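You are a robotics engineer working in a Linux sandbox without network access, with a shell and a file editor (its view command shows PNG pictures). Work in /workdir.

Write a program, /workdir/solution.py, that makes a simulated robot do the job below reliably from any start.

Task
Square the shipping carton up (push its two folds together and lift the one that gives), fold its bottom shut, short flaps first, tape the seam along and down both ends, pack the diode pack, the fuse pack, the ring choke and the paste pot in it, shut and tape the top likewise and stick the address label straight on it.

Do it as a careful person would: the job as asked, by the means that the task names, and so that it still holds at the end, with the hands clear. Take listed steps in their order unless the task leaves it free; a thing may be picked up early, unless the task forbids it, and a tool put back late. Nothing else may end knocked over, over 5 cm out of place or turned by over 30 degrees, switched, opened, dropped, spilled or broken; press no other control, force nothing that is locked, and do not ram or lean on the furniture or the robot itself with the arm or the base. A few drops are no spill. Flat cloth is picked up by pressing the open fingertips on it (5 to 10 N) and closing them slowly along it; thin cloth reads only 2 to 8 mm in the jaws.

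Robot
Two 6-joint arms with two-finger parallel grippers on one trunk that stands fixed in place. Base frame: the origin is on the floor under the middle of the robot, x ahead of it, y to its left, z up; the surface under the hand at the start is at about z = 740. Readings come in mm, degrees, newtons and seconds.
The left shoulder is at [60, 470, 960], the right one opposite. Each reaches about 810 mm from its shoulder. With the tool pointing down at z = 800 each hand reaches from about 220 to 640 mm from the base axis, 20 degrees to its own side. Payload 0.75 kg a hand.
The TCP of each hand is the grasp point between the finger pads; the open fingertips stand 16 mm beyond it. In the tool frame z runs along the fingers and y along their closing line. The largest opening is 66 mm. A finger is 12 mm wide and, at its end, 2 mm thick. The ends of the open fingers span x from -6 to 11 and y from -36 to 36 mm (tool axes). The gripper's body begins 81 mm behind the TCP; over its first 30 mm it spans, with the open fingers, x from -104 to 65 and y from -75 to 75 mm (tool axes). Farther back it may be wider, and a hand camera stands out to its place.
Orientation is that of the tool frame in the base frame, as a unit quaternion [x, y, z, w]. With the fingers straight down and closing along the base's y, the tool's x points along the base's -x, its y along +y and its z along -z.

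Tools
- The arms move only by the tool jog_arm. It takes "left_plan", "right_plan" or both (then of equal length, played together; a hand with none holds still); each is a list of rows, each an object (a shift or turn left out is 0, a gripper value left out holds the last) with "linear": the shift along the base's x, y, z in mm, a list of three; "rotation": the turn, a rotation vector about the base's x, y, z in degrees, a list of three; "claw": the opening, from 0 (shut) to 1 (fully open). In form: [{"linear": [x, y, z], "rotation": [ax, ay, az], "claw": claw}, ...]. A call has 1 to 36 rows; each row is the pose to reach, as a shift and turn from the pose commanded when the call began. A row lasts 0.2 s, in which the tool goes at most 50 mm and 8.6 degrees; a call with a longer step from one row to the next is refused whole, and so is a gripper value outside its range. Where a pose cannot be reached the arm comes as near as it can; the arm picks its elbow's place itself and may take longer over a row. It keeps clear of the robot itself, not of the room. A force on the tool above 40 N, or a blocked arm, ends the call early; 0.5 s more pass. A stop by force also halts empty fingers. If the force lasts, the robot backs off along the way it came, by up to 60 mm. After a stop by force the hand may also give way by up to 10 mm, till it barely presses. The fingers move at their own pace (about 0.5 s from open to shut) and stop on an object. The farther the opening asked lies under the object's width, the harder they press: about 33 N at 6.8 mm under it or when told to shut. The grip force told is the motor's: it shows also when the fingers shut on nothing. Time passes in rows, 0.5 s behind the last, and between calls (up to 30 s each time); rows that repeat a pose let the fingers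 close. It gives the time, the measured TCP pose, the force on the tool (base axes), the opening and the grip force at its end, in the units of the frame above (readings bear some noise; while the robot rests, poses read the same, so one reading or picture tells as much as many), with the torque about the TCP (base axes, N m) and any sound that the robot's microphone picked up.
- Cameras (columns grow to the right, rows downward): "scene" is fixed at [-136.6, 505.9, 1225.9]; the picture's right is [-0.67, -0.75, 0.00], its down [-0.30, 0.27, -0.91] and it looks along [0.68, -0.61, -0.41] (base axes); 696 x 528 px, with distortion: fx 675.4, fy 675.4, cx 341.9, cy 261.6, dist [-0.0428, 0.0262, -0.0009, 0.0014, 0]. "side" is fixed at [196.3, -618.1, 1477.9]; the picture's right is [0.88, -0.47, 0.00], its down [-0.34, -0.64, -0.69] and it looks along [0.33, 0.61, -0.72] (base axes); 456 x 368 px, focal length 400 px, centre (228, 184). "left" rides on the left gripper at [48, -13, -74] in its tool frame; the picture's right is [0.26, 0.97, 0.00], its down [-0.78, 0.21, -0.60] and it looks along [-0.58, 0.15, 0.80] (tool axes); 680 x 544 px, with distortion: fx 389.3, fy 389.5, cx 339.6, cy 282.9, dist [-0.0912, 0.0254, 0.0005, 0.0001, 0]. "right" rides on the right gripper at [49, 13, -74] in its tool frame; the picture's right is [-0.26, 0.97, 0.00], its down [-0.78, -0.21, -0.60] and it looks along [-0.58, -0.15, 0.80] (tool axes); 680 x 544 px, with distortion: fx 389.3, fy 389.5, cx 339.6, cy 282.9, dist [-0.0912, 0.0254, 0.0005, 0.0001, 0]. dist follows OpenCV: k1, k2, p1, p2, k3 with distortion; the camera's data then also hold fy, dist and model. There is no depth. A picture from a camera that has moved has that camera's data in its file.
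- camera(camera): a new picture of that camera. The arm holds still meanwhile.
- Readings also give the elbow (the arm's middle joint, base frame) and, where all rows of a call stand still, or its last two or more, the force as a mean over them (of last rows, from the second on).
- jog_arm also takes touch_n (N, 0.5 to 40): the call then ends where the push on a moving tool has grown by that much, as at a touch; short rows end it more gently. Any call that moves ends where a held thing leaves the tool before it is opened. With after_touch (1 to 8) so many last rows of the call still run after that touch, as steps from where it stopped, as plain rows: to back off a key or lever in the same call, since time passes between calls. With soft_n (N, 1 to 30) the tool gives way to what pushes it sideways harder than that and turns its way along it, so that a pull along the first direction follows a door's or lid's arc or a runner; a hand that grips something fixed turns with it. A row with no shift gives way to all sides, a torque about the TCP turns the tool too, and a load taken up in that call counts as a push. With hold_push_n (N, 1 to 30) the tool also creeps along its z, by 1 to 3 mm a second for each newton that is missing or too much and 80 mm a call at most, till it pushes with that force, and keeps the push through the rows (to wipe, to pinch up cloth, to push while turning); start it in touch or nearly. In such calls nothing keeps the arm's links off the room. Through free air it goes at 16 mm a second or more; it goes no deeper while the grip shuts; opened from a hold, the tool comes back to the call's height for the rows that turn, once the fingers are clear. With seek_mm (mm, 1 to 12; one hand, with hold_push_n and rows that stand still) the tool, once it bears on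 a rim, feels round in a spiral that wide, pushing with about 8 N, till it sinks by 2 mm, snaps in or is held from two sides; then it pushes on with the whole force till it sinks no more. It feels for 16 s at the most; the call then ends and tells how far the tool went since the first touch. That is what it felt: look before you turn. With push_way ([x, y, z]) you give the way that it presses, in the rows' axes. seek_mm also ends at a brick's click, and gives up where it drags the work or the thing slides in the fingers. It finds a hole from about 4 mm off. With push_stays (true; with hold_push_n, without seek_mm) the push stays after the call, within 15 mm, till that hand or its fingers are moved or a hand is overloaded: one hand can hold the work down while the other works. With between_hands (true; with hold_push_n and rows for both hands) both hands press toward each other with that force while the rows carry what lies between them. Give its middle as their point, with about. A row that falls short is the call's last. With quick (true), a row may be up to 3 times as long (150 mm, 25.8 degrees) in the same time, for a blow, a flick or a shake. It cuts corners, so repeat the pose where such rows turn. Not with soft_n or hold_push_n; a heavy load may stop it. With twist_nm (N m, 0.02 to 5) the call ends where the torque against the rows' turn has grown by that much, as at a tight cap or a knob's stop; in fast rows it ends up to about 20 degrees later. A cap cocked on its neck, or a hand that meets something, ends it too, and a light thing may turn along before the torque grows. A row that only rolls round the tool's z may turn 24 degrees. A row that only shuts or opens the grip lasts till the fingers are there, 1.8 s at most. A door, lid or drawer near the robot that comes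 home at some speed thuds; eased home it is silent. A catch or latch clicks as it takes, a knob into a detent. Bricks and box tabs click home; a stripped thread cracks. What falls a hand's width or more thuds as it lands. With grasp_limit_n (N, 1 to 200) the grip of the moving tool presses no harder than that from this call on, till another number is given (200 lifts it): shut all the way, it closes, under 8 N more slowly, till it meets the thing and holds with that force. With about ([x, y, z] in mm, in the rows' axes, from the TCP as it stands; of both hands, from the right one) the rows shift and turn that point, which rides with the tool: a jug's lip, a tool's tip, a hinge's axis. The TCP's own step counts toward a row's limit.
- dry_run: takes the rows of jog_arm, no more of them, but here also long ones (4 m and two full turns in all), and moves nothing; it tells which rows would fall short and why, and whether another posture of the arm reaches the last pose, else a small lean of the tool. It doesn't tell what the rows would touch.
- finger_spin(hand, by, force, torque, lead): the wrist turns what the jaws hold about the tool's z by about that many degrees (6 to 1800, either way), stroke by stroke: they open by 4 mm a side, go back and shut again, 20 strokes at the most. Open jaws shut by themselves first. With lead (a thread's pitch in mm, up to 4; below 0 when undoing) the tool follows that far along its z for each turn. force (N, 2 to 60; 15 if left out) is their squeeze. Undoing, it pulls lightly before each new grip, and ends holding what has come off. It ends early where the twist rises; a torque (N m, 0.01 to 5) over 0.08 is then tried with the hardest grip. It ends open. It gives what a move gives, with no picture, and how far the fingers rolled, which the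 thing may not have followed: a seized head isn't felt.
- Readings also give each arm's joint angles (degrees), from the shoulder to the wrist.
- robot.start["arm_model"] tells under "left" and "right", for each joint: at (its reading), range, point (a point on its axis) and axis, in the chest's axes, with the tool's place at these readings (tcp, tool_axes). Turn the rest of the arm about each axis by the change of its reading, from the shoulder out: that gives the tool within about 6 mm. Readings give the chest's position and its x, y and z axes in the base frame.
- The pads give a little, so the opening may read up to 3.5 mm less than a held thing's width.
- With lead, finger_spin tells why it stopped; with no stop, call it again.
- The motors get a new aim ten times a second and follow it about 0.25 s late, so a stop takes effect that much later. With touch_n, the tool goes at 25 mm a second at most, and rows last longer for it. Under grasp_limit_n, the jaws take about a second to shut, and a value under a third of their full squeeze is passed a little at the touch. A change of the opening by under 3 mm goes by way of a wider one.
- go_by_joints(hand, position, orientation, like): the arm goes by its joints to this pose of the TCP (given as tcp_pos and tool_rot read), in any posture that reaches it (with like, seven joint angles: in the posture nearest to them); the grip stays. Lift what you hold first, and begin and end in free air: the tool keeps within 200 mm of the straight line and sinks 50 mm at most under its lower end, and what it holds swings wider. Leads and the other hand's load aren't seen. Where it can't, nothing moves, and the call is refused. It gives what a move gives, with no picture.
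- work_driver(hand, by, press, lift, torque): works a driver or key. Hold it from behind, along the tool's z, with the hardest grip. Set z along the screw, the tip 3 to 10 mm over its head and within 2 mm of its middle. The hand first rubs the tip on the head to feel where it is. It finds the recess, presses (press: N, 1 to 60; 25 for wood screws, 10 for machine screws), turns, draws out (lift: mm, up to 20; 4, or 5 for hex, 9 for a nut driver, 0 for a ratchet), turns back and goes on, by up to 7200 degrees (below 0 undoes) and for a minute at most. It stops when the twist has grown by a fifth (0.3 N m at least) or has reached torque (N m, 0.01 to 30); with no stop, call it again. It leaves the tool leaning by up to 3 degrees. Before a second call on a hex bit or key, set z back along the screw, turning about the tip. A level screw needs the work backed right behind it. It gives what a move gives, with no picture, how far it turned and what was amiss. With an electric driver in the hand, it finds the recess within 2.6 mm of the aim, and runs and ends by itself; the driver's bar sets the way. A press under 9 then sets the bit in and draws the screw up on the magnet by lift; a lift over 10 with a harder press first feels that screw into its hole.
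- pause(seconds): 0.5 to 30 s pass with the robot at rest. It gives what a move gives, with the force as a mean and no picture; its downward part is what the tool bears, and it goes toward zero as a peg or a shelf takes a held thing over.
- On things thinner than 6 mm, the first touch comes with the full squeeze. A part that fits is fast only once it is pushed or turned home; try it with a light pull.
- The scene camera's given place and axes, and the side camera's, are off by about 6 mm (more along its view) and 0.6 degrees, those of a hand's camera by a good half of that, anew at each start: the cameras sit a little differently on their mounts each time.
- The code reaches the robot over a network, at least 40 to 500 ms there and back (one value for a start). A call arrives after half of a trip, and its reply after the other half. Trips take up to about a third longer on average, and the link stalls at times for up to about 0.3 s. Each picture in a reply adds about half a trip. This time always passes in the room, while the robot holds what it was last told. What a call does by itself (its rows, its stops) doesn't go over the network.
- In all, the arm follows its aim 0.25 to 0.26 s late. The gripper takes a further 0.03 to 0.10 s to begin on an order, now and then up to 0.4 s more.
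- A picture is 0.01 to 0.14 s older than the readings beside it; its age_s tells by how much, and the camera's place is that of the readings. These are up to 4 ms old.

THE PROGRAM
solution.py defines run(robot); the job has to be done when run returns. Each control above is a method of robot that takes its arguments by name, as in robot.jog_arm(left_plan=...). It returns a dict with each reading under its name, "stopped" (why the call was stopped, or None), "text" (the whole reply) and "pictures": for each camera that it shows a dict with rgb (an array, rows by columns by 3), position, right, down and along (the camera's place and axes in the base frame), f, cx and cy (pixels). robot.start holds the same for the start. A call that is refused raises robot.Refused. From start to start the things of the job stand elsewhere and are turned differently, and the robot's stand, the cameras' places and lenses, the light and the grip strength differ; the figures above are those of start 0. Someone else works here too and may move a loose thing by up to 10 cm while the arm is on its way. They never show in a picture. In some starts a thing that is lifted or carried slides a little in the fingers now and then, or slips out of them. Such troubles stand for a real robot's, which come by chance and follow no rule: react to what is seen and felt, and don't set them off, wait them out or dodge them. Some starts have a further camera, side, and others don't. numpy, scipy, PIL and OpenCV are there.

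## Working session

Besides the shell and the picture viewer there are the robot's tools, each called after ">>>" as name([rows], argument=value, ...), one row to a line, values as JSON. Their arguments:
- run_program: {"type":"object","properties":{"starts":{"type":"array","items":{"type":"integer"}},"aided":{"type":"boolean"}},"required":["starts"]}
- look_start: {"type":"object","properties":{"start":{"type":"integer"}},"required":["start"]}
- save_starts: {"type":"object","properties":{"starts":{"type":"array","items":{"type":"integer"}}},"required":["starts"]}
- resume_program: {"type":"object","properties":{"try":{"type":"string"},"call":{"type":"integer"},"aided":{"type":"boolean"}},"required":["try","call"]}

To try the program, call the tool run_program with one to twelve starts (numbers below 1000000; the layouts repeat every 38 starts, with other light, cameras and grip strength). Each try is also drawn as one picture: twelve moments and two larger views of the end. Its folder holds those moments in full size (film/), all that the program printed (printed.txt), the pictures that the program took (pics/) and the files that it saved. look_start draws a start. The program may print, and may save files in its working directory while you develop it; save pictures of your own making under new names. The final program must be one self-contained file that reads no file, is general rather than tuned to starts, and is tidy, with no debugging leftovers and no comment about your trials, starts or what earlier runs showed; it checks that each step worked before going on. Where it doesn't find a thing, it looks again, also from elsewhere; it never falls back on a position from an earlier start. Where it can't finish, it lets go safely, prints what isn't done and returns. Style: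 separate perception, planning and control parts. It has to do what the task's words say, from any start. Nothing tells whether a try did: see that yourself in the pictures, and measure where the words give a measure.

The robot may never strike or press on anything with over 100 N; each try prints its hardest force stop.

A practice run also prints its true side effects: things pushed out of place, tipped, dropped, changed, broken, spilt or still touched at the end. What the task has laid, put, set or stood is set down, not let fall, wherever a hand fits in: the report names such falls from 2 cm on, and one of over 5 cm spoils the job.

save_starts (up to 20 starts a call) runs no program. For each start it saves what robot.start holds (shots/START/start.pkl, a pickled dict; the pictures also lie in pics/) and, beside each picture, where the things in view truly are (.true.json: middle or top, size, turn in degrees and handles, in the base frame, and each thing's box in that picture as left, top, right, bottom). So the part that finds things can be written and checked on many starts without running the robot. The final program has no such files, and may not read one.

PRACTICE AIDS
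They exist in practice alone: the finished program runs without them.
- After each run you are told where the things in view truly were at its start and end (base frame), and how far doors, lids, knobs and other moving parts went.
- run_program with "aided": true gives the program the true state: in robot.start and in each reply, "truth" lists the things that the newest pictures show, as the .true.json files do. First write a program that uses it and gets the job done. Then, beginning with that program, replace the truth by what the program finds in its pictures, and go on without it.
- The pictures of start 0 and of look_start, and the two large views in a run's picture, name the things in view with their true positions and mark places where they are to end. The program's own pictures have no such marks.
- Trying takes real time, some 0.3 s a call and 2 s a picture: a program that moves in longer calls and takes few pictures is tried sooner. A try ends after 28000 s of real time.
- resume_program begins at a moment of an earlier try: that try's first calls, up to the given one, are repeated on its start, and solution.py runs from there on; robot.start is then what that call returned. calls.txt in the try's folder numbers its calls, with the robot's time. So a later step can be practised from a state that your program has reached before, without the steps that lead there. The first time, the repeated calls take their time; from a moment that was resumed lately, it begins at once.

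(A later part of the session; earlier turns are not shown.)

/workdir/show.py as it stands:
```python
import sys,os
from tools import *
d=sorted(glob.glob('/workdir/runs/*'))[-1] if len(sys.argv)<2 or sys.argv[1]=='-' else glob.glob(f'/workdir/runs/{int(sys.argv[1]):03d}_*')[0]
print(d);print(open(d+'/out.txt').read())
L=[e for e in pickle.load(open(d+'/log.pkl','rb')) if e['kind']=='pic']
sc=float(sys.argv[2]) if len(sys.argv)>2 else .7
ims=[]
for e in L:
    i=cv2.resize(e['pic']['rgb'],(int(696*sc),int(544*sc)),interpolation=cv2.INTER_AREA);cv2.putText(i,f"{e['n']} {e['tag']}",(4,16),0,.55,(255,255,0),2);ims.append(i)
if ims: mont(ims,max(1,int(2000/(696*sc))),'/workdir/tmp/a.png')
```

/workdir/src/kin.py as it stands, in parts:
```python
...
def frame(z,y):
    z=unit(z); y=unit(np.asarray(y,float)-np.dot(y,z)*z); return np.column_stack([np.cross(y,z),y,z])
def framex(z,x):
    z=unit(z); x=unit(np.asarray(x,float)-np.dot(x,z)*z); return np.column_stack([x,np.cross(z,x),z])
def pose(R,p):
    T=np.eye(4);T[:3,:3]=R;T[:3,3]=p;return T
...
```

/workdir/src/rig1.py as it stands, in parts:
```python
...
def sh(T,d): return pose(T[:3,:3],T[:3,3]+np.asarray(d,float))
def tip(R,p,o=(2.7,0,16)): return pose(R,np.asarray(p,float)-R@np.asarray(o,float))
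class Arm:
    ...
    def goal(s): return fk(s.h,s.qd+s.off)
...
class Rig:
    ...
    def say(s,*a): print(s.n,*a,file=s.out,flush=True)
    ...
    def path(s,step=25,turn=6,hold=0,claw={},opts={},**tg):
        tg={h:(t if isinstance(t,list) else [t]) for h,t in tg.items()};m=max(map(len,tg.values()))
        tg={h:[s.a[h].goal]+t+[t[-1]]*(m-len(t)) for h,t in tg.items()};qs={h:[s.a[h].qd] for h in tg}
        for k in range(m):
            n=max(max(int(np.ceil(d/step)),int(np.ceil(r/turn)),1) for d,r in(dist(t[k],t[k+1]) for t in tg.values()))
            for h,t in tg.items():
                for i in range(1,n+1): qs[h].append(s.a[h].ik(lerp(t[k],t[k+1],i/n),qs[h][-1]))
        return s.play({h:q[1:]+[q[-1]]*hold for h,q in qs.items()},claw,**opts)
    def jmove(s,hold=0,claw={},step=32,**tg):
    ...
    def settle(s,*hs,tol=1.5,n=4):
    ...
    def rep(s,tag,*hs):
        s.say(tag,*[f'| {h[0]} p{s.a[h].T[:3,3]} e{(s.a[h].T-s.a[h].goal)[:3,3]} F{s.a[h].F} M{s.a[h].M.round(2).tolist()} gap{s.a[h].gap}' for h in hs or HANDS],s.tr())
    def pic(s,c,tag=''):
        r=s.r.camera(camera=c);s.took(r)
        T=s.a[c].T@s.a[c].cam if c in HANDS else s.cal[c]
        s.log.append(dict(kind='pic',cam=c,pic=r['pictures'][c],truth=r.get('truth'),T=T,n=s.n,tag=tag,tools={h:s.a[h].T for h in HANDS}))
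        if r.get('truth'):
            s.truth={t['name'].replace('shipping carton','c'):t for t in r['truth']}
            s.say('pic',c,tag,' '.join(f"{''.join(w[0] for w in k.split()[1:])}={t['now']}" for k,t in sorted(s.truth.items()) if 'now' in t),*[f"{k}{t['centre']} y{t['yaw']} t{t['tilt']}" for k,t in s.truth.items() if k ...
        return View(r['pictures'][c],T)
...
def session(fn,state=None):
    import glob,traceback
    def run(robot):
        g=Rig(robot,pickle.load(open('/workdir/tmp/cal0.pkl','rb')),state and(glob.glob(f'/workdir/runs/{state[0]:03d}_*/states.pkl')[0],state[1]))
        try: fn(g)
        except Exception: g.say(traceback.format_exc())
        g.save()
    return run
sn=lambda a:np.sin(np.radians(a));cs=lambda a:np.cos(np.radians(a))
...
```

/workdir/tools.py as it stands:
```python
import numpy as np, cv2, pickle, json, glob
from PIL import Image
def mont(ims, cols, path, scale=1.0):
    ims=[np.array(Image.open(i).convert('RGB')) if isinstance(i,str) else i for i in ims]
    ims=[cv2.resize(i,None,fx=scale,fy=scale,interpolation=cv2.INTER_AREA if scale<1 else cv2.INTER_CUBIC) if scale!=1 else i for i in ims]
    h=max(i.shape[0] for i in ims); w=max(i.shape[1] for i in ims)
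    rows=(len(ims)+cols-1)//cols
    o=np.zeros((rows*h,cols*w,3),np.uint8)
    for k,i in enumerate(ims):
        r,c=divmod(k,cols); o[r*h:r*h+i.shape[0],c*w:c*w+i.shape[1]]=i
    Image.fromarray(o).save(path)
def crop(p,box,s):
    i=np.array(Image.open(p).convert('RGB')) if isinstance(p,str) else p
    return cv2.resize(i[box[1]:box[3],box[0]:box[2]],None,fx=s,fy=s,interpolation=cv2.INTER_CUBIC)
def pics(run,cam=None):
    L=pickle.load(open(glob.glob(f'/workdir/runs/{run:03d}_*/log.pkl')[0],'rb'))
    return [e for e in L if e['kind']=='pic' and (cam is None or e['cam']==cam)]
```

View /workdir/tmp/a.png

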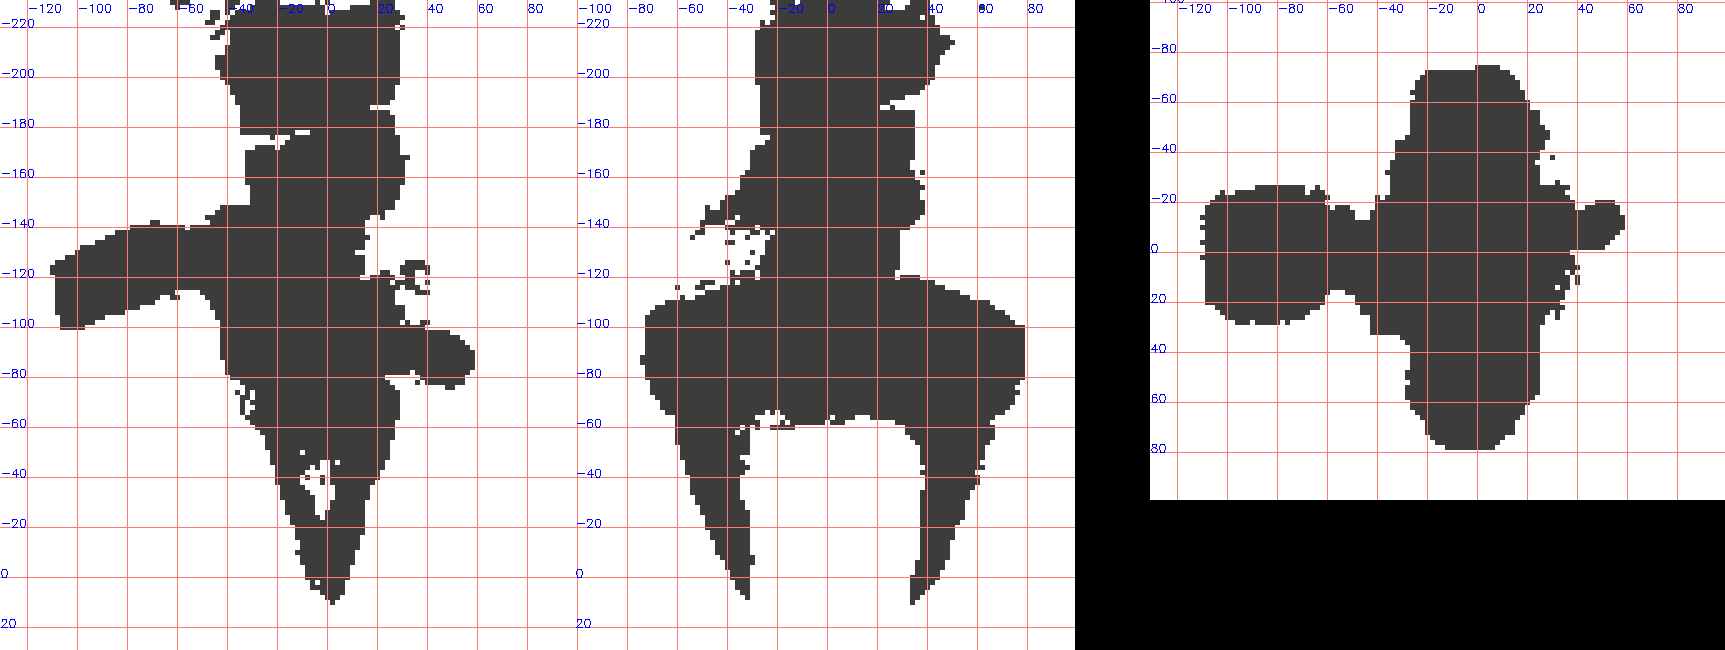

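```bash
cd /workdir
cat > solution.py <<'E'
import sys; sys.path.insert(0,'/workdir/src')
from rig1 import *
def job(g):
    g.watch=('red tape gun',)
    G=pose(Rz(15),[619,-473,771])
    b=35;H=pose(frame([sn(b),0,-cs(b)],[0,1,0]),[-195,32,0])@pose(np.eye(3),[0,0,4])
    g.jmove(right=G@H@pose(np.eye(3),[0,0,-90]),left=tip(frame([.4,-.5,-.75],[.7,.7,0]),[420,60,900]));g.settle('right');g.pic('right')
    g.path(right=G@H,step=15);g.settle('right');g.rep('at','right');g.pic('right')
    g.path(right=G@H,hold=4,claw={'right':0});g.rep('shut','right');g.say(g.R.grip);g.pic('right')
    g.path(right=sh(G@H,[0,0,60]),step=6);g.rep('up','right');g.pic('right')
    g.path(right=sh(G@H,[0,0,40]),step=3);g.rep('down','right');g.pic('scene')
    g.path(right=sh(G@H,[0,0,120]),step=15)
    G2=pose(np.column_stack([[0,0,-1],[1,0,0],[0,-1,0]]),[500,-220,850])
    g.jmove(right=G2@H,hold=2);g.rep('nose down','right');g.pic('scene');g.pic('side');g.pic('right');g.pic('left')
run=session(job)
E
```

```text
(no output)
```

>>> run_program(starts=[0], aided=true)

```text
start 0: the program ran to its end; ended at 34 s after 21 calls; force stops 0; side effects: parcel gun is still touched; picture: runs/016_start0/film.png
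truly, at the start (base frame, mm): shipping carton middle [476.0, -103.0, 742.0], turned -80.0 degrees; diode pack middle [593.0, 246.0, 759.0], turned -83.0 degrees; shipping carton inside top [437.0, -110.0, 813.0], turned -80.0 degrees; fuse pack middle [604.0, 150.0, 760.0], turned -83.0 degrees; ring choke middle [517.0, 240.0, 756.0], turned -83.0 degrees; paste pot middle [528.0, 146.0, 760.0], turned -83.0 degrees; address label middle [344.0, 214.0, 815.0], turned -93.0 degrees; label feeder middle [370.0, 213.0, 777.0], turned -93.0 degrees; shipping carton left bottom flap middle [395.0, -87.0, 748.0], turned to 0.0 degrees (shut 90.0, open 0.0); shipping carton front bottom flap middle [396.0, -117.0, 742.0], turned to 0.0 degrees (shut 90.0, open 0.0); shipping carton left wall middle [471.0, -74.0, 748.0], turned to 2.0 degrees (shut 90.0, open 0.0); shipping carton back bottom flap middle [419.0, -255.0, 751.0], turned to 0.0 degrees (shut 90.0, open 0.0); goods tray middle [560.0, 200.0, 746.0], turned -83.0 degrees; shipping carton left top flap middle [548.0, -61.0, 748.0], turned to 0.0 degrees (shut 90.0, open 0.0); shipping carton right bottom flap middle [428.0, -284.0, 744.0], turned to -0.0 degrees (shut 90.0, open 0.0); shipping carton back wall middle [499.0, -241.0, 751.0], turned to 178.0 degrees (shut 90.0, open 0.0)
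truly, at the end (base frame, mm): shipping carton middle [476.0, -103.0, 742.0], turned -80.0 degrees; diode pack middle [593.0, 246.0, 759.0], turned -83.0 degrees; shipping carton inside top [437.0, -110.0, 813.0], turned -80.0 degrees; fuse pack middle [604.0, 150.0, 760.0], turned -83.0 degrees; ring choke middle [517.0, 240.0, 756.0], turned -83.0 degrees; paste pot middle [528.0, 146.0, 760.0], turned -83.0 degrees; address label middle [344.0, 214.0, 815.0], turned -93.0 degrees; red tape gun middle [546.0, -221.0, 982.0], turned 100.0 degrees; label feeder middle [370.0, 213.0, 777.0], turned -93.0 degrees; shipping carton left wall middle [471.0, -74.0, 748.0], turned to 2.0 degrees (shut 90.0, open 0.0); shipping carton left bottom flap middle [395.0, -87.0, 748.0], turned to 0.0 degrees (shut 90.0, open 0.0); shipping carton left top flap middle [548.0, -61.0, 748.0], turned to 0.0 degrees (shut 90.0, open 0.0); shipping carton front bottom flap middle [396.0, -117.0, 742.0], turned to 0.0 degrees (shut 90.0, open 0.0); goods tray middle [560.0, 200.0, 746.0], turned -83.0 degrees; shipping carton front top flap middle [556.0, -90.0, 742.0], turned to 0.0 degrees (shut 90.0, open 0.0); shipping carton back wall middle [499.0, -241.0, 751.0], turned to 178.0 degrees (shut 90.0, open 0.0)
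truly, parts that move: shipping carton left bottom flap turns from 90 (shut) to 0 (open) degrees: 0 at the start, 0 to 0 on the way, 0 at the end; shipping carton front bottom flap turns from 90 (shut) to 0 (open) degrees: 0 at the start, 0 to 0 on the way, 0 at the end; shipping carton left wall turns from 90 (shut) to 0 (open) degrees: 2 at the start, 2 to 2 on the way, 2 at the end; shipping carton back bottom flap turns from 90 (shut) to 0 (open) degrees: 0 at the start, 0 to 0 on the way, 0 at the end; shipping carton left top flap turns from 90 (shut) to 0 (open) degrees: 0 at the start, 0 to 0 on the way, 0 at the end; shipping carton right bottom flap turns from 90 (shut) to 0 (open) degrees: -0 at the start, -0 to -0 on the way, -0 at the end; shipping carton back wall turns from 90 (shut) to 0 (open) degrees: 178 at the start, 178 to 178 on the way, 178 at the end; shipping carton front top flap turns from 90 (shut) to 0 (open) degrees: 0 at the start, 0 to 0 on the way, 0 at the end
```

```bash
cd /workdir; python3 show.py - .9 | grep -v ' pic '
```

```text
/workdir/runs/016_start0
1 settle 0 [array([1.3, 0.2])]
7 settle 3 [array([1.7, 0.7])]
7 at | r p[ 424.  -491.2  769.1] e[-0.5  0.8  1.4] F[ 5.5 -0.7 -7. ] M[-0.18, 0.25, -0.1] gap66.2 lw=2.0 red tape gun[466.0, -466.0, 769.0]y15.0t0
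9 shut | r p[ 424.  -491.   769.6] e[-0.6  0.9  1.9] F[ 4.7  0.4 -1.1] M[-0.16, 0.08, -0.12] gap21.8 lw=2.0 red tape gun[466.0, -467.0, 769.0]y15.0t0
9 32.6
11 up | r p[ 423.  -492.1  824.9] e[-1.5 -0.2 -2.8] F[ 1.5 -1.9 -7.9] M[-0.01, 0.26, 0.01] gap21.7 lw=2.0 red tape gun[467.0, -468.0, 819.0]y14.0t6
13 down | r p[ 421.1 -490.9  805.3] e[-3.4  1.1 -2.4] F[ 1.   0.1 -0.2] M[-0.45, 0.46, -0.08] gap21.7 lw=2.0 red tape gun[465.0, -467.0, 799.0]y14.0t6
17 nose down | r p[ 532.5 -215.6 1039.2] e[ 0.5  1.2 -3.5] F[-11.   -1.6  -4.2] M[-0.11, -0.11, -0.18] gap21.7 lw=2.0 red tape gun[546.0, -221.0, 982.0]y100.0t95
```

View /workdir/tmp/a.png

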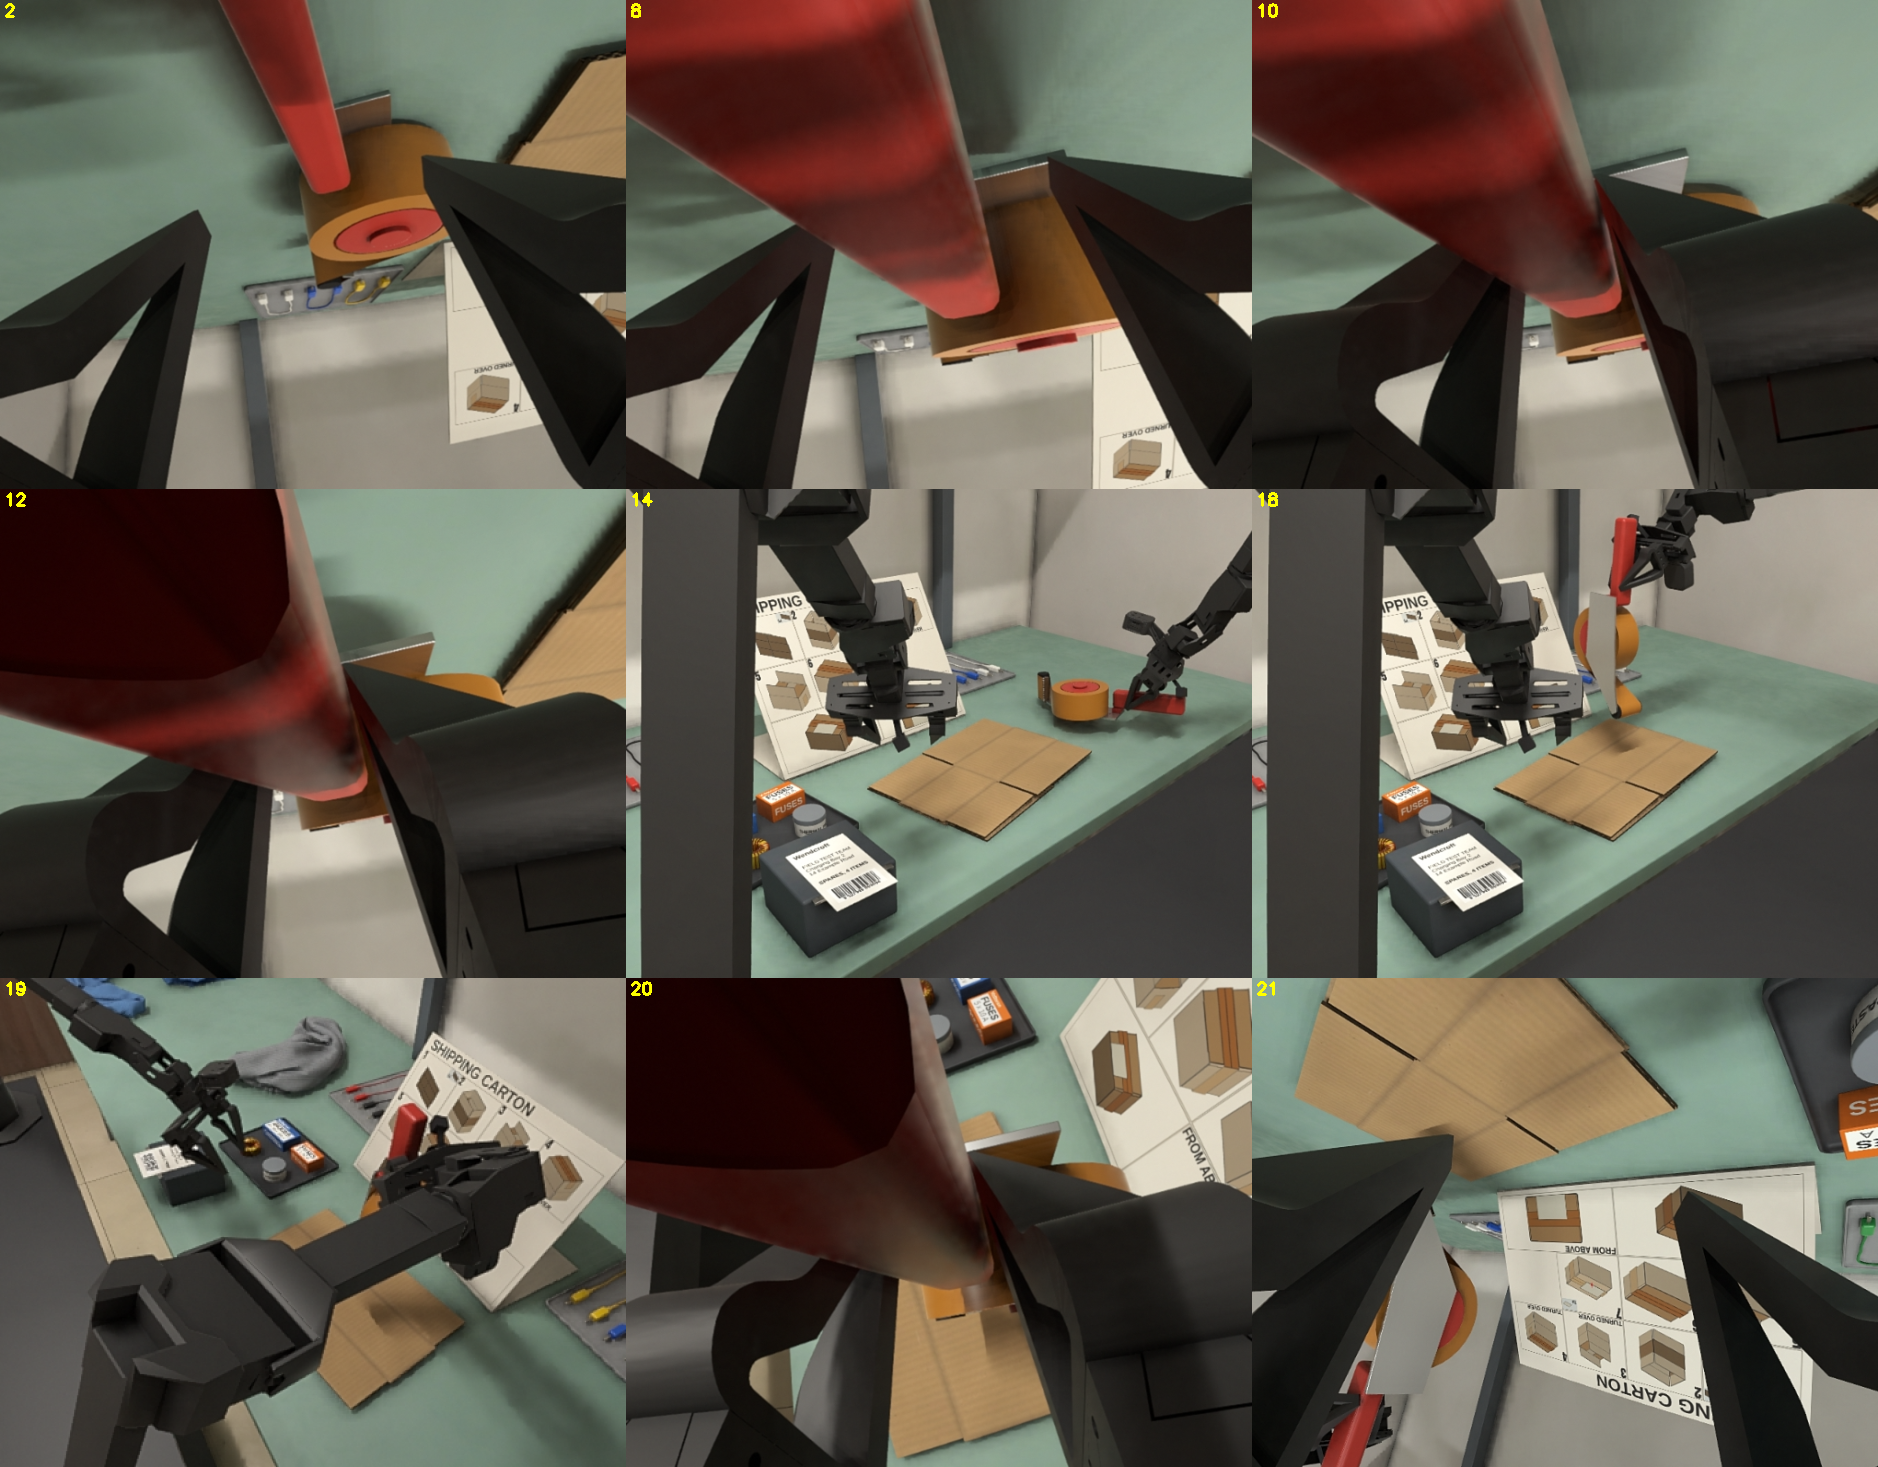

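```bash
cd /workdir; cat > solution.py <<'E'
import sys; sys.path.insert(0,'/workdir/src')
from rig1 import *
def job(g):
    g.watch=('red tape gun','c')
    b=41;H=pose(frame([sn(b),0,-cs(b)],[0,1,0]),[-195,32,0])@pose(np.eye(3),[0,0,4])
    R0=np.column_stack([[0,0,-1],[1,0,0],[0,-1,0]])
    def gun(x,z,t=0): return pose(Ry(-t)@R0,[x,-220,z])@H
    RL=framex([0,-sn(25),-cs(25)],[0,1,0])
    g.jmove(left=tip(RL,[470,-40,800]),right=gun(550,800));g.settle('left','right');g.pic('left')
    g.path(left=tip(RL,[470,-40,742]),step=10);g.rep('pin')
    for z in(775,765,757):
        g.path(right=gun(550,z),step=5,hold=1);g.rep(f'z{z}','right')
    g.pic('left')
    for x in(530,500,460):
        g.path(right=gun(x,758),step=5,hold=1);g.rep(f'x{x}','right');g.pic('left')
    g.path(right=gun(430,790),step=5,hold=1);g.rep('up','right');g.pic('left');g.pic('scene')
    g.path(right=gun(440,830),step=5,hold=1);g.rep('up','right');g.pic('left');g.pic('scene')
run=session(job,(16,21))
E
```

```text
(no output)
```

>>> resume_program(try="016_start0", call=21, aided=true)

```text
start 0: the program ran to its end; ended at 61 s after 23 calls; force stops 0; side effects: parcel left is still touched; parcel gun is still touched; picture: runs/017_start0/film.png
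truly, at the start (base frame, mm): shipping carton middle [476.0, -103.0, 742.0], turned -80.0 degrees; diode pack middle [593.0, 246.0, 759.0], turned -83.0 degrees; shipping carton inside top [437.0, -110.0, 813.0], turned -80.0 degrees; fuse pack middle [604.0, 150.0, 760.0], turned -83.0 degrees; ring choke middle [517.0, 240.0, 756.0], turned -83.0 degrees; paste pot middle [528.0, 146.0, 760.0], turned -83.0 degrees; address label middle [344.0, 214.0, 815.0], turned -93.0 degrees; label feeder middle [370.0, 213.0, 777.0], turned -93.0 degrees; shipping carton left bottom flap middle [395.0, -87.0, 748.0], turned to 0.0 degrees (shut 90.0, open 0.0); shipping carton front bottom flap middle [396.0, -117.0, 742.0], turned to 0.0 degrees (shut 90.0, open 0.0); shipping carton left wall middle [471.0, -74.0, 748.0], turned to 2.0 degrees (shut 90.0, open 0.0); shipping carton back bottom flap middle [419.0, -255.0, 751.0], turned to 0.0 degrees (shut 90.0, open 0.0); goods tray middle [560.0, 200.0, 746.0], turned -83.0 degrees; shipping carton left top flap middle [548.0, -61.0, 748.0], turned to 0.0 degrees (shut 90.0, open 0.0); shipping carton right bottom flap middle [428.0, -284.0, 744.0], turned to -0.0 degrees (shut 90.0, open 0.0); shipping carton back wall middle [499.0, -241.0, 751.0], turned to 178.0 degrees (shut 90.0, open 0.0)
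truly, at the end (base frame, mm): shipping carton middle [481.0, -110.0, 742.0], turned -81.0 degrees; diode pack middle [593.0, 246.0, 759.0], turned -83.0 degrees; shipping carton inside top [442.0, -117.0, 813.0], turned -81.0 degrees; fuse pack middle [604.0, 150.0, 760.0], turned -83.0 degrees; ring choke middle [517.0, 240.0, 756.0], turned -83.0 degrees; paste pot middle [528.0, 146.0, 760.0], turned -83.0 degrees; address label middle [344.0, 214.0, 815.0], turned -93.0 degrees; shipping carton left wall middle [476.0, -81.0, 748.0], turned to 2.0 degrees (shut 90.0, open 0.0); red tape gun middle [485.0, -226.0, 970.0], turned -117.0 degrees; shipping carton left top flap middle [553.0, -68.0, 748.0], turned to 0.0 degrees (shut 90.0, open 0.0); shipping carton left bottom flap middle [400.0, -93.0, 748.0], turned to 0.0 degrees (shut 90.0, open 0.0); shipping carton front top flap middle [561.0, -97.0, 742.0], turned to 0.1 degrees (shut 90.0, open 0.0); shipping carton front bottom flap middle [401.0, -123.0, 742.0], turned to 0.0 degrees (shut 90.0, open 0.0); shipping carton back wall middle [503.0, -248.0, 751.0], turned to 178.0 degrees (shut 90.0, open 0.0); shipping carton back top flap middle [584.0, -235.0, 751.0], turned to 0.0 degrees (shut 90.0, open 0.0); shipping carton back bottom flap middle [423.0, -261.0, 751.0], turned to 0.0 degrees (shut 90.0, open 0.0)
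truly, parts that move: shipping carton left bottom flap turns from 90 (shut) to 0 (open) degrees: 0 at the start, 0 to 0 on the way, 0 at the end; shipping carton front bottom flap turns from 90 (shut) to 0 (open) degrees: 0 at the start, 0 to 0 on the way, 0 at the end; shipping carton left wall turns from 90 (shut) to 0 (open) degrees: 2 at the start, 2 to 2 on the way, 2 at the end; shipping carton back bottom flap turns from 90 (shut) to 0 (open) degrees: 0 at the start, 0 to 0 on the way, 0 at the end; shipping carton left top flap turns from 90 (shut) to 0 (open) degrees: 0 at the start, 0 to 0 on the way, 0 at the end; shipping carton right bottom flap turns from 90 (shut) to 0 (open) degrees: -0 at the start, -0 to -0 on the way, -0 at the end; shipping carton back wall turns from 90 (shut) to 0 (open) degrees: 178 at the start, 178 to 178 on the way, 178 at the end; shipping carton front top flap turns from 90 (shut) to 0 (open) degrees: 0 at the start, 0 to 0.1 on the way, 0.1 at the end
```

```bash
cd /workdir; python3 show.py - .9 | grep -v ' pic '
```

```text
/workdir/runs/017_start0
26 settle 3 [array([1.6, 0.3]), array([4.3, 0.3])]
28 pin | l p[472.5 -40.5 768.7] e[ 2.5 -4.8 11. ] F[-12.8  13.2   8.6] M[0.08, -0.01, -0.01] gap65.8 | r p[ 583.1 -216.3  997.5] e[1.1 0.6 5.1] F[ 7.6  1.2 -6.7] M[-0.14, 0.0, -0.09] gap21.6 lw=2.0 c[480.0, -109.0, 742.0]y-81.0t0 red tape gun[597.0, -227.0, 940.0]y-139.0t90
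29 z775 | r p[ 580.8 -215.9  974.3] e[-1.2  1.   6.9] F[ 1.1 -0.8 -0.1] M[-0.2, 0.27, 0.19] gap21.6 lw=2.0 c[481.0, -109.0, 742.0]y-81.0t0 red tape gun[595.0, -227.0, 917.0]y-117.0t90
30 z765 | r p[ 580.1 -216.1  963. ] e[-1.9  0.9  5.6] F[1.4 0.  0.4] M[-0.12, 0.27, 0.19] gap21.6 lw=2.0 c[481.0, -109.0, 742.0]y-81.0t0 red tape gun[594.0, -227.0, 906.0]y-127.0t90
31 z757 | r p[ 581.  -214.6  962.7] e[-1.   2.4 13.4] F[ 3.1 -0.6  5.8] M[-0.27, 0.44, 0.24] gap21.7 lw=2.0 c[481.0, -109.0, 742.0]y-81.0t0 red tape gun[595.0, -225.0, 905.0]y145.0t90
33 x530 | r p[ 562.4 -214.7  962.6] e[ 0.4  2.2 12.2] F[16.3  2.1 -0.4] M[-0.04, 0.39, 0.22] gap21.6 lw=2.0 c[481.0, -110.0, 742.0]y-81.0t0 red tape gun[576.0, -225.0, 906.0]y-125.0t90
35 x500 | r p[ 532.2 -214.9  962.5] e[ 0.2  2.1 12.1] F[15.   2.6 -1.7] M[-0.01, 0.3, 0.23] gap21.6 lw=2.0 c[481.0, -110.0, 742.0]y-81.0t0 red tape gun[546.0, -225.0, 906.0]y-113.0t90
37 x460 | r p[ 492.1 -214.8  962.3] e[ 0.1  2.2 12. ] F[12.9  1.9 -1.2] M[0.02, 0.3, 0.19] gap21.6 lw=2.0 c[481.0, -110.0, 742.0]y-81.0t0 red tape gun[506.0, -224.0, 906.0]y-113.0t90
39 up | r p[ 461.7 -216.9  987.3] e[-0.3  0.   5. ] F[12.3  3.2 -6.4] M[0.06, -0.1, -0.2] gap21.6 lw=2.0 c[481.0, -110.0, 742.0]y-81.0t0 red tape gun[475.0, -226.0, 930.0]y-126.0t89
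42 up | r p[ 471.5 -215.9 1026.6] e[-0.5  1.1  4.2] F[  3.    2.7 -10. ] M[0.12, -0.12, -0.23] gap21.6 lw=2.0 c[481.0, -110.0, 742.0]y-81.0t0 red tape gun[485.0, -226.0, 970.0]y-118.0t89
```

View /workdir/tmp/a.png

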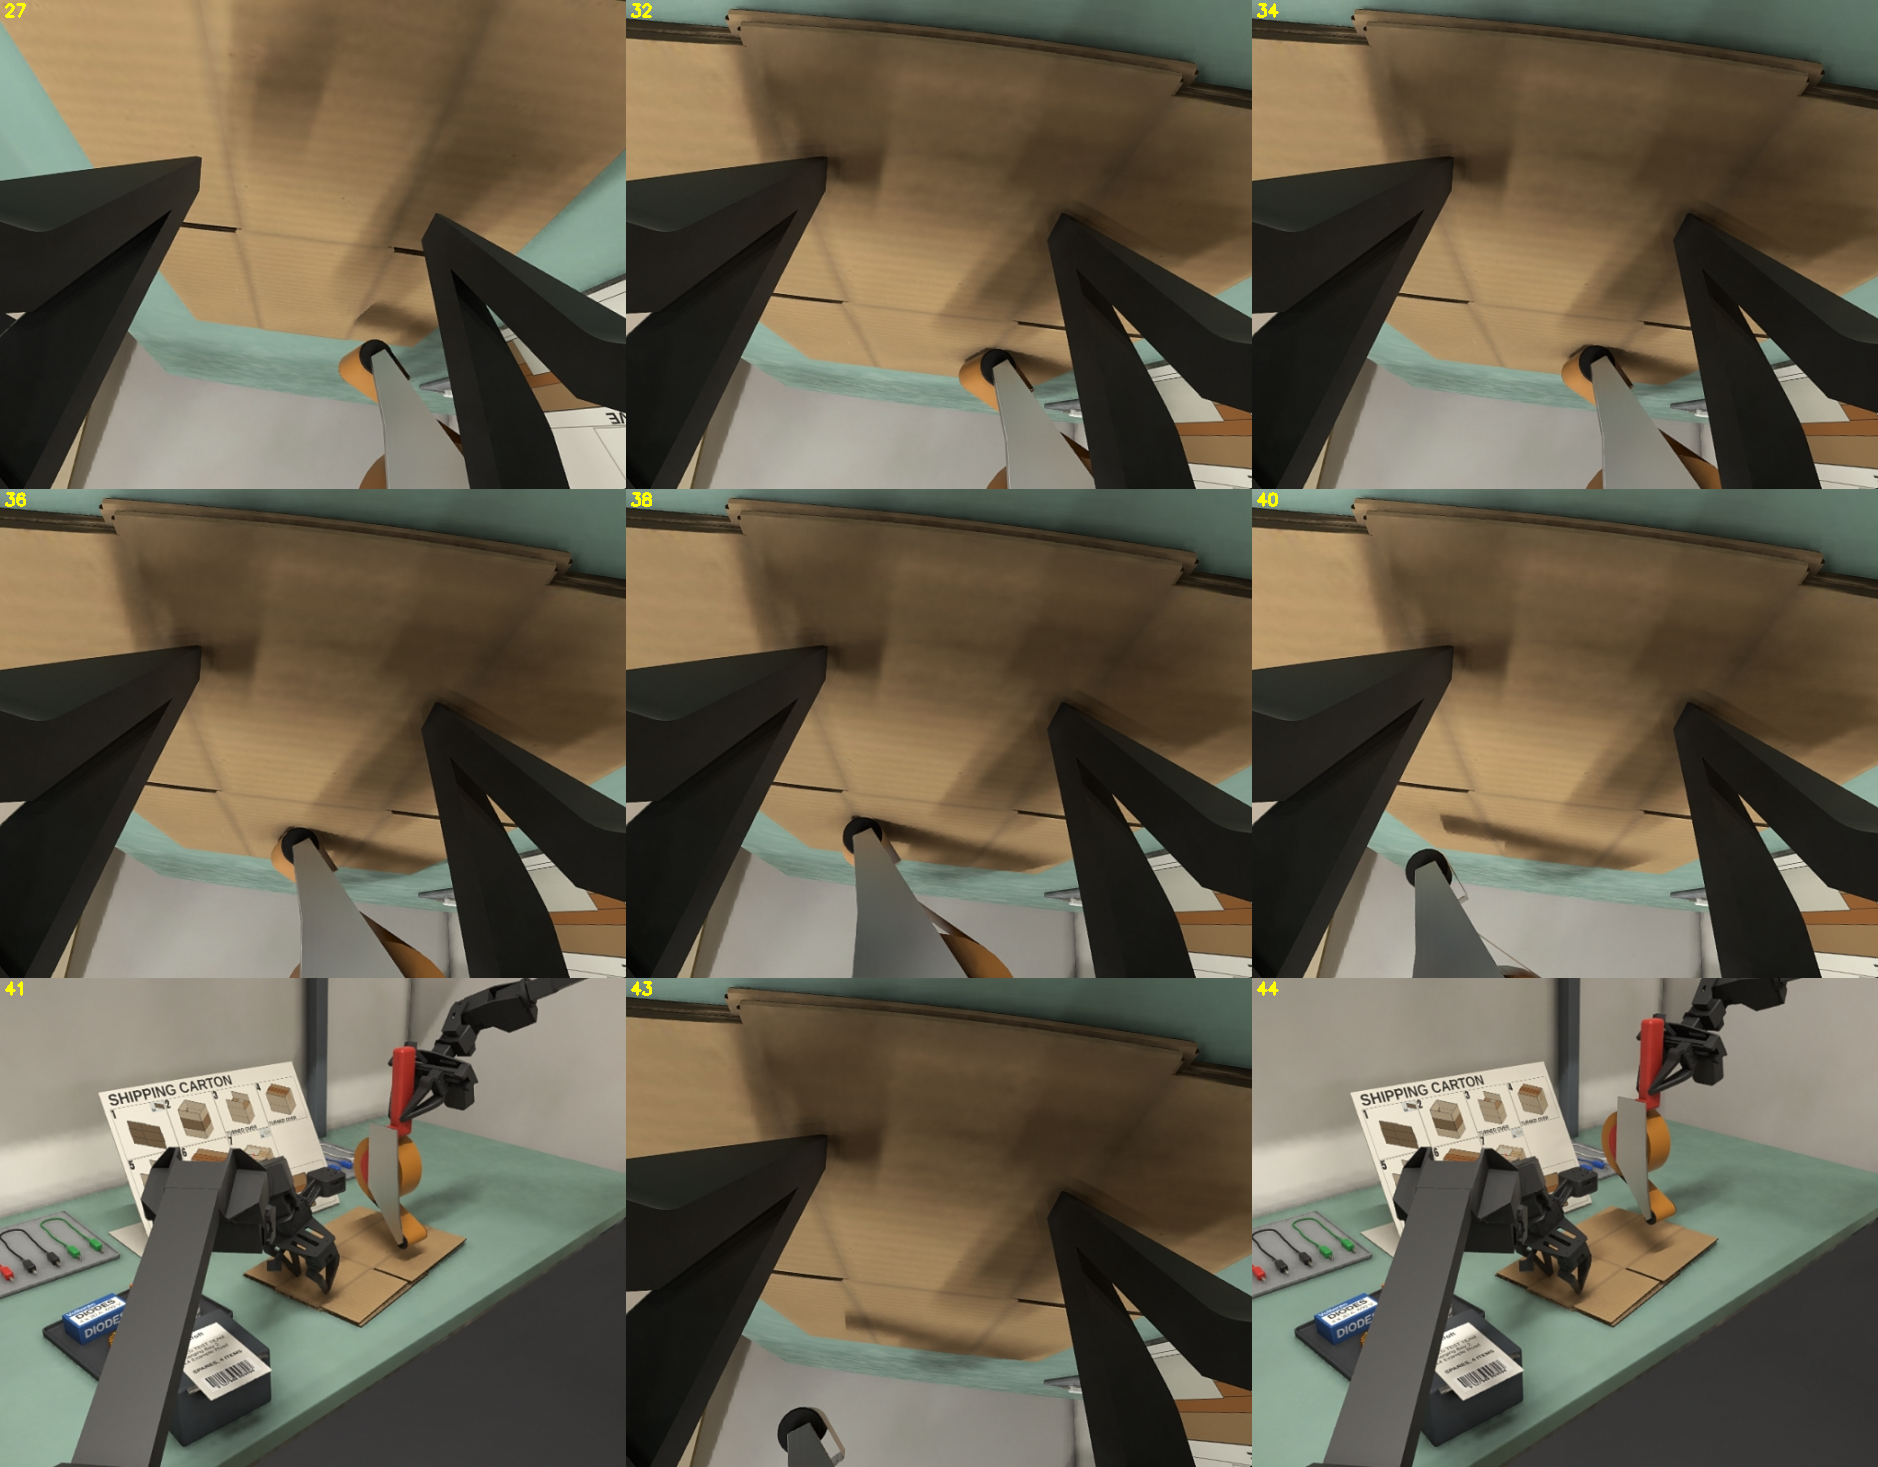

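```bash
cd /workdir; python3 - <<'E'
from tools import *
L={e['n']:e['pic']['rgb'] for e in pics(17)}
mont([crop(L[40],(150,385,330,544),4),crop(L[43],(130,440,310,544),4),crop(L[32],(350,370,530,529),4),crop(L[41],(370,130,500,300),4)],2,'tmp/a.png')
E
cat g5.py | head -30; ls runs/005*/pics
```

```text
from g1 import *
from scipy.optimize import least_squares
np.set_printoptions(precision=2)
def grav(h,q):
    T,P,A=chain(h,q)
    pts=[(P[1]+P[2])/2,(P[2]+P[3])/2,P[3]+T[:3,2]*70];m=[.8,.9,.8];first=[2,3,6]
    t=np.zeros(6)
    for p,mm,n in zip(pts,m,first):
        for j in range(n): t[j]+=A[j]@np.cross(p-P[j],[0,0,-9.81*mm])/1000
    return t
L=pickle.load(open('runs/004_start0/log.pkl','rb'))
S=pickle.load(open('shots/0/start.pkl','rb'))
for h in('right','left'):
  D=[];prev=None
  print('expected tool bias',rotvec(Rot.from_quat(S[h+'_tool_rot']).as_matrix().T@frame([0,0,-1],[0,1,0])))
  for e in L:
    if e['kind']!='move':continue
    r=e['rep'];q=np.delete(r[h+'_joint angles'],2);qc=ik(h,e['cmd'][h],q)
    if prev is not None and np.abs(qc-prev).max()>1: D.append((e['cmd'][h],q,np.clip((qc-prev)/2,-1,1),grav(h,q)))
    prev=qc
  def f(x):
    o=[]
    for T,q,s,g in D:
        qc=ik(h,pose(T[:3,:3]@rv(x[:3]),T[:3,3]+x[3:6]),q)
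        o.append(qc-q-s*(x[6:12]+x[12:18]*abs(g))+x[18:24]*g)
    return np.r_[np.ravel(o),x*.01,x[12:]*.5]
  r=least_squares(f,np.zeros(24),loss='soft_l1',f_scale=.2);x=r.x;e=r.fun[:6*len(D)].reshape(-1,6)
  print(h,'bias',x[:6],'d',x[6:12],'dg',x[12:18],'sag',x[18:24],e.std(0),np.median(abs(e),0))
  for d,ee in list(zip(D,e))[:8]: print(ee,d[2],d[3])
for s in range(6):
000_left.json
000_left.png
000_right.json
000_right.png
000_scene.json
000_scene.png
000_side.json
000_side.png
```

View /workdir/tmp/a.png

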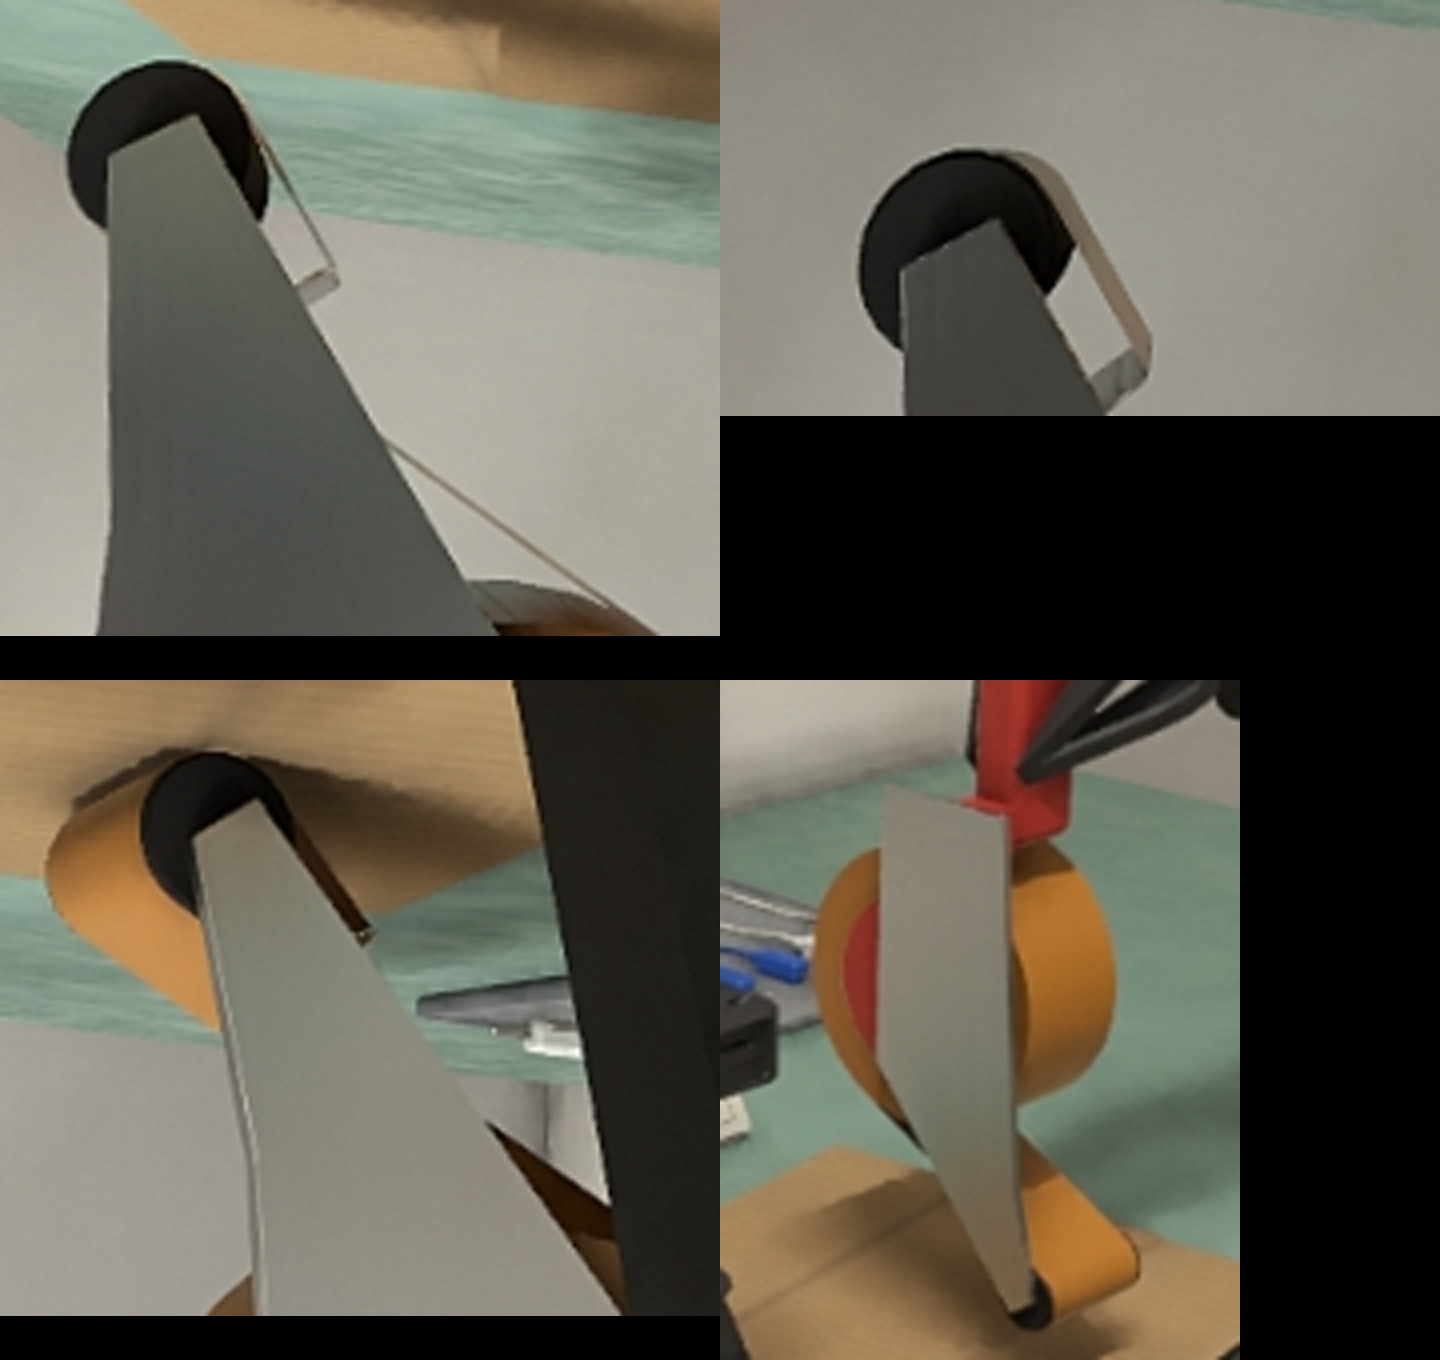

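```bash
cd /workdir
cat > solution.py <<'E'
import sys; sys.path.insert(0,'/workdir/src')
from rig1 import *
def job(g):
    g.watch=('red tape gun','c')
    b=41;H=pose(frame([sn(b),0,-cs(b)],[0,1,0]),[-195,32,0])@pose(np.eye(3),[0,0,4])
    R0=np.column_stack([[0,0,-1],[1,0,0],[0,-1,0]])
    def gun(x,z,t=0,y=-220,yaw=0): return pose(Rz(yaw)@Ry(-t)@R0,[x,y,z])@H
    for t,z in((0,745),(50,750),(-30,750)):
        g.path(right=[gun(480,800,t),gun(520,780,t),gun(520,z,t)],step=15,hold=1);g.rep(f't{t}','right')
        g.path(right=gun(470,z,t),step=6);g.rep('end','right')
        g.path(right=gun(450,790,t),step=8);g.pic('left')
    RL=g.L.goal[:3,:3]
    g.path(left=[sh(g.L.goal,[0,0,50]),sh(g.L.goal,[-30,150,110])])
    g.path(right=[gun(480,800),gun(500,780,20,-75,9),gun(500,748,20,-75,9)],step=15,hold=1);g.rep('lane','right')
    g.path(right=gun(440,748,20,-85,9),step=6);g.rep('end','right')
    g.path(right=gun(420,790,20,-85,9),step=8);g.pic('left');g.pic('scene');g.pic('side')
run=session(job,(17,44))
E
```

```text
(no output)
```

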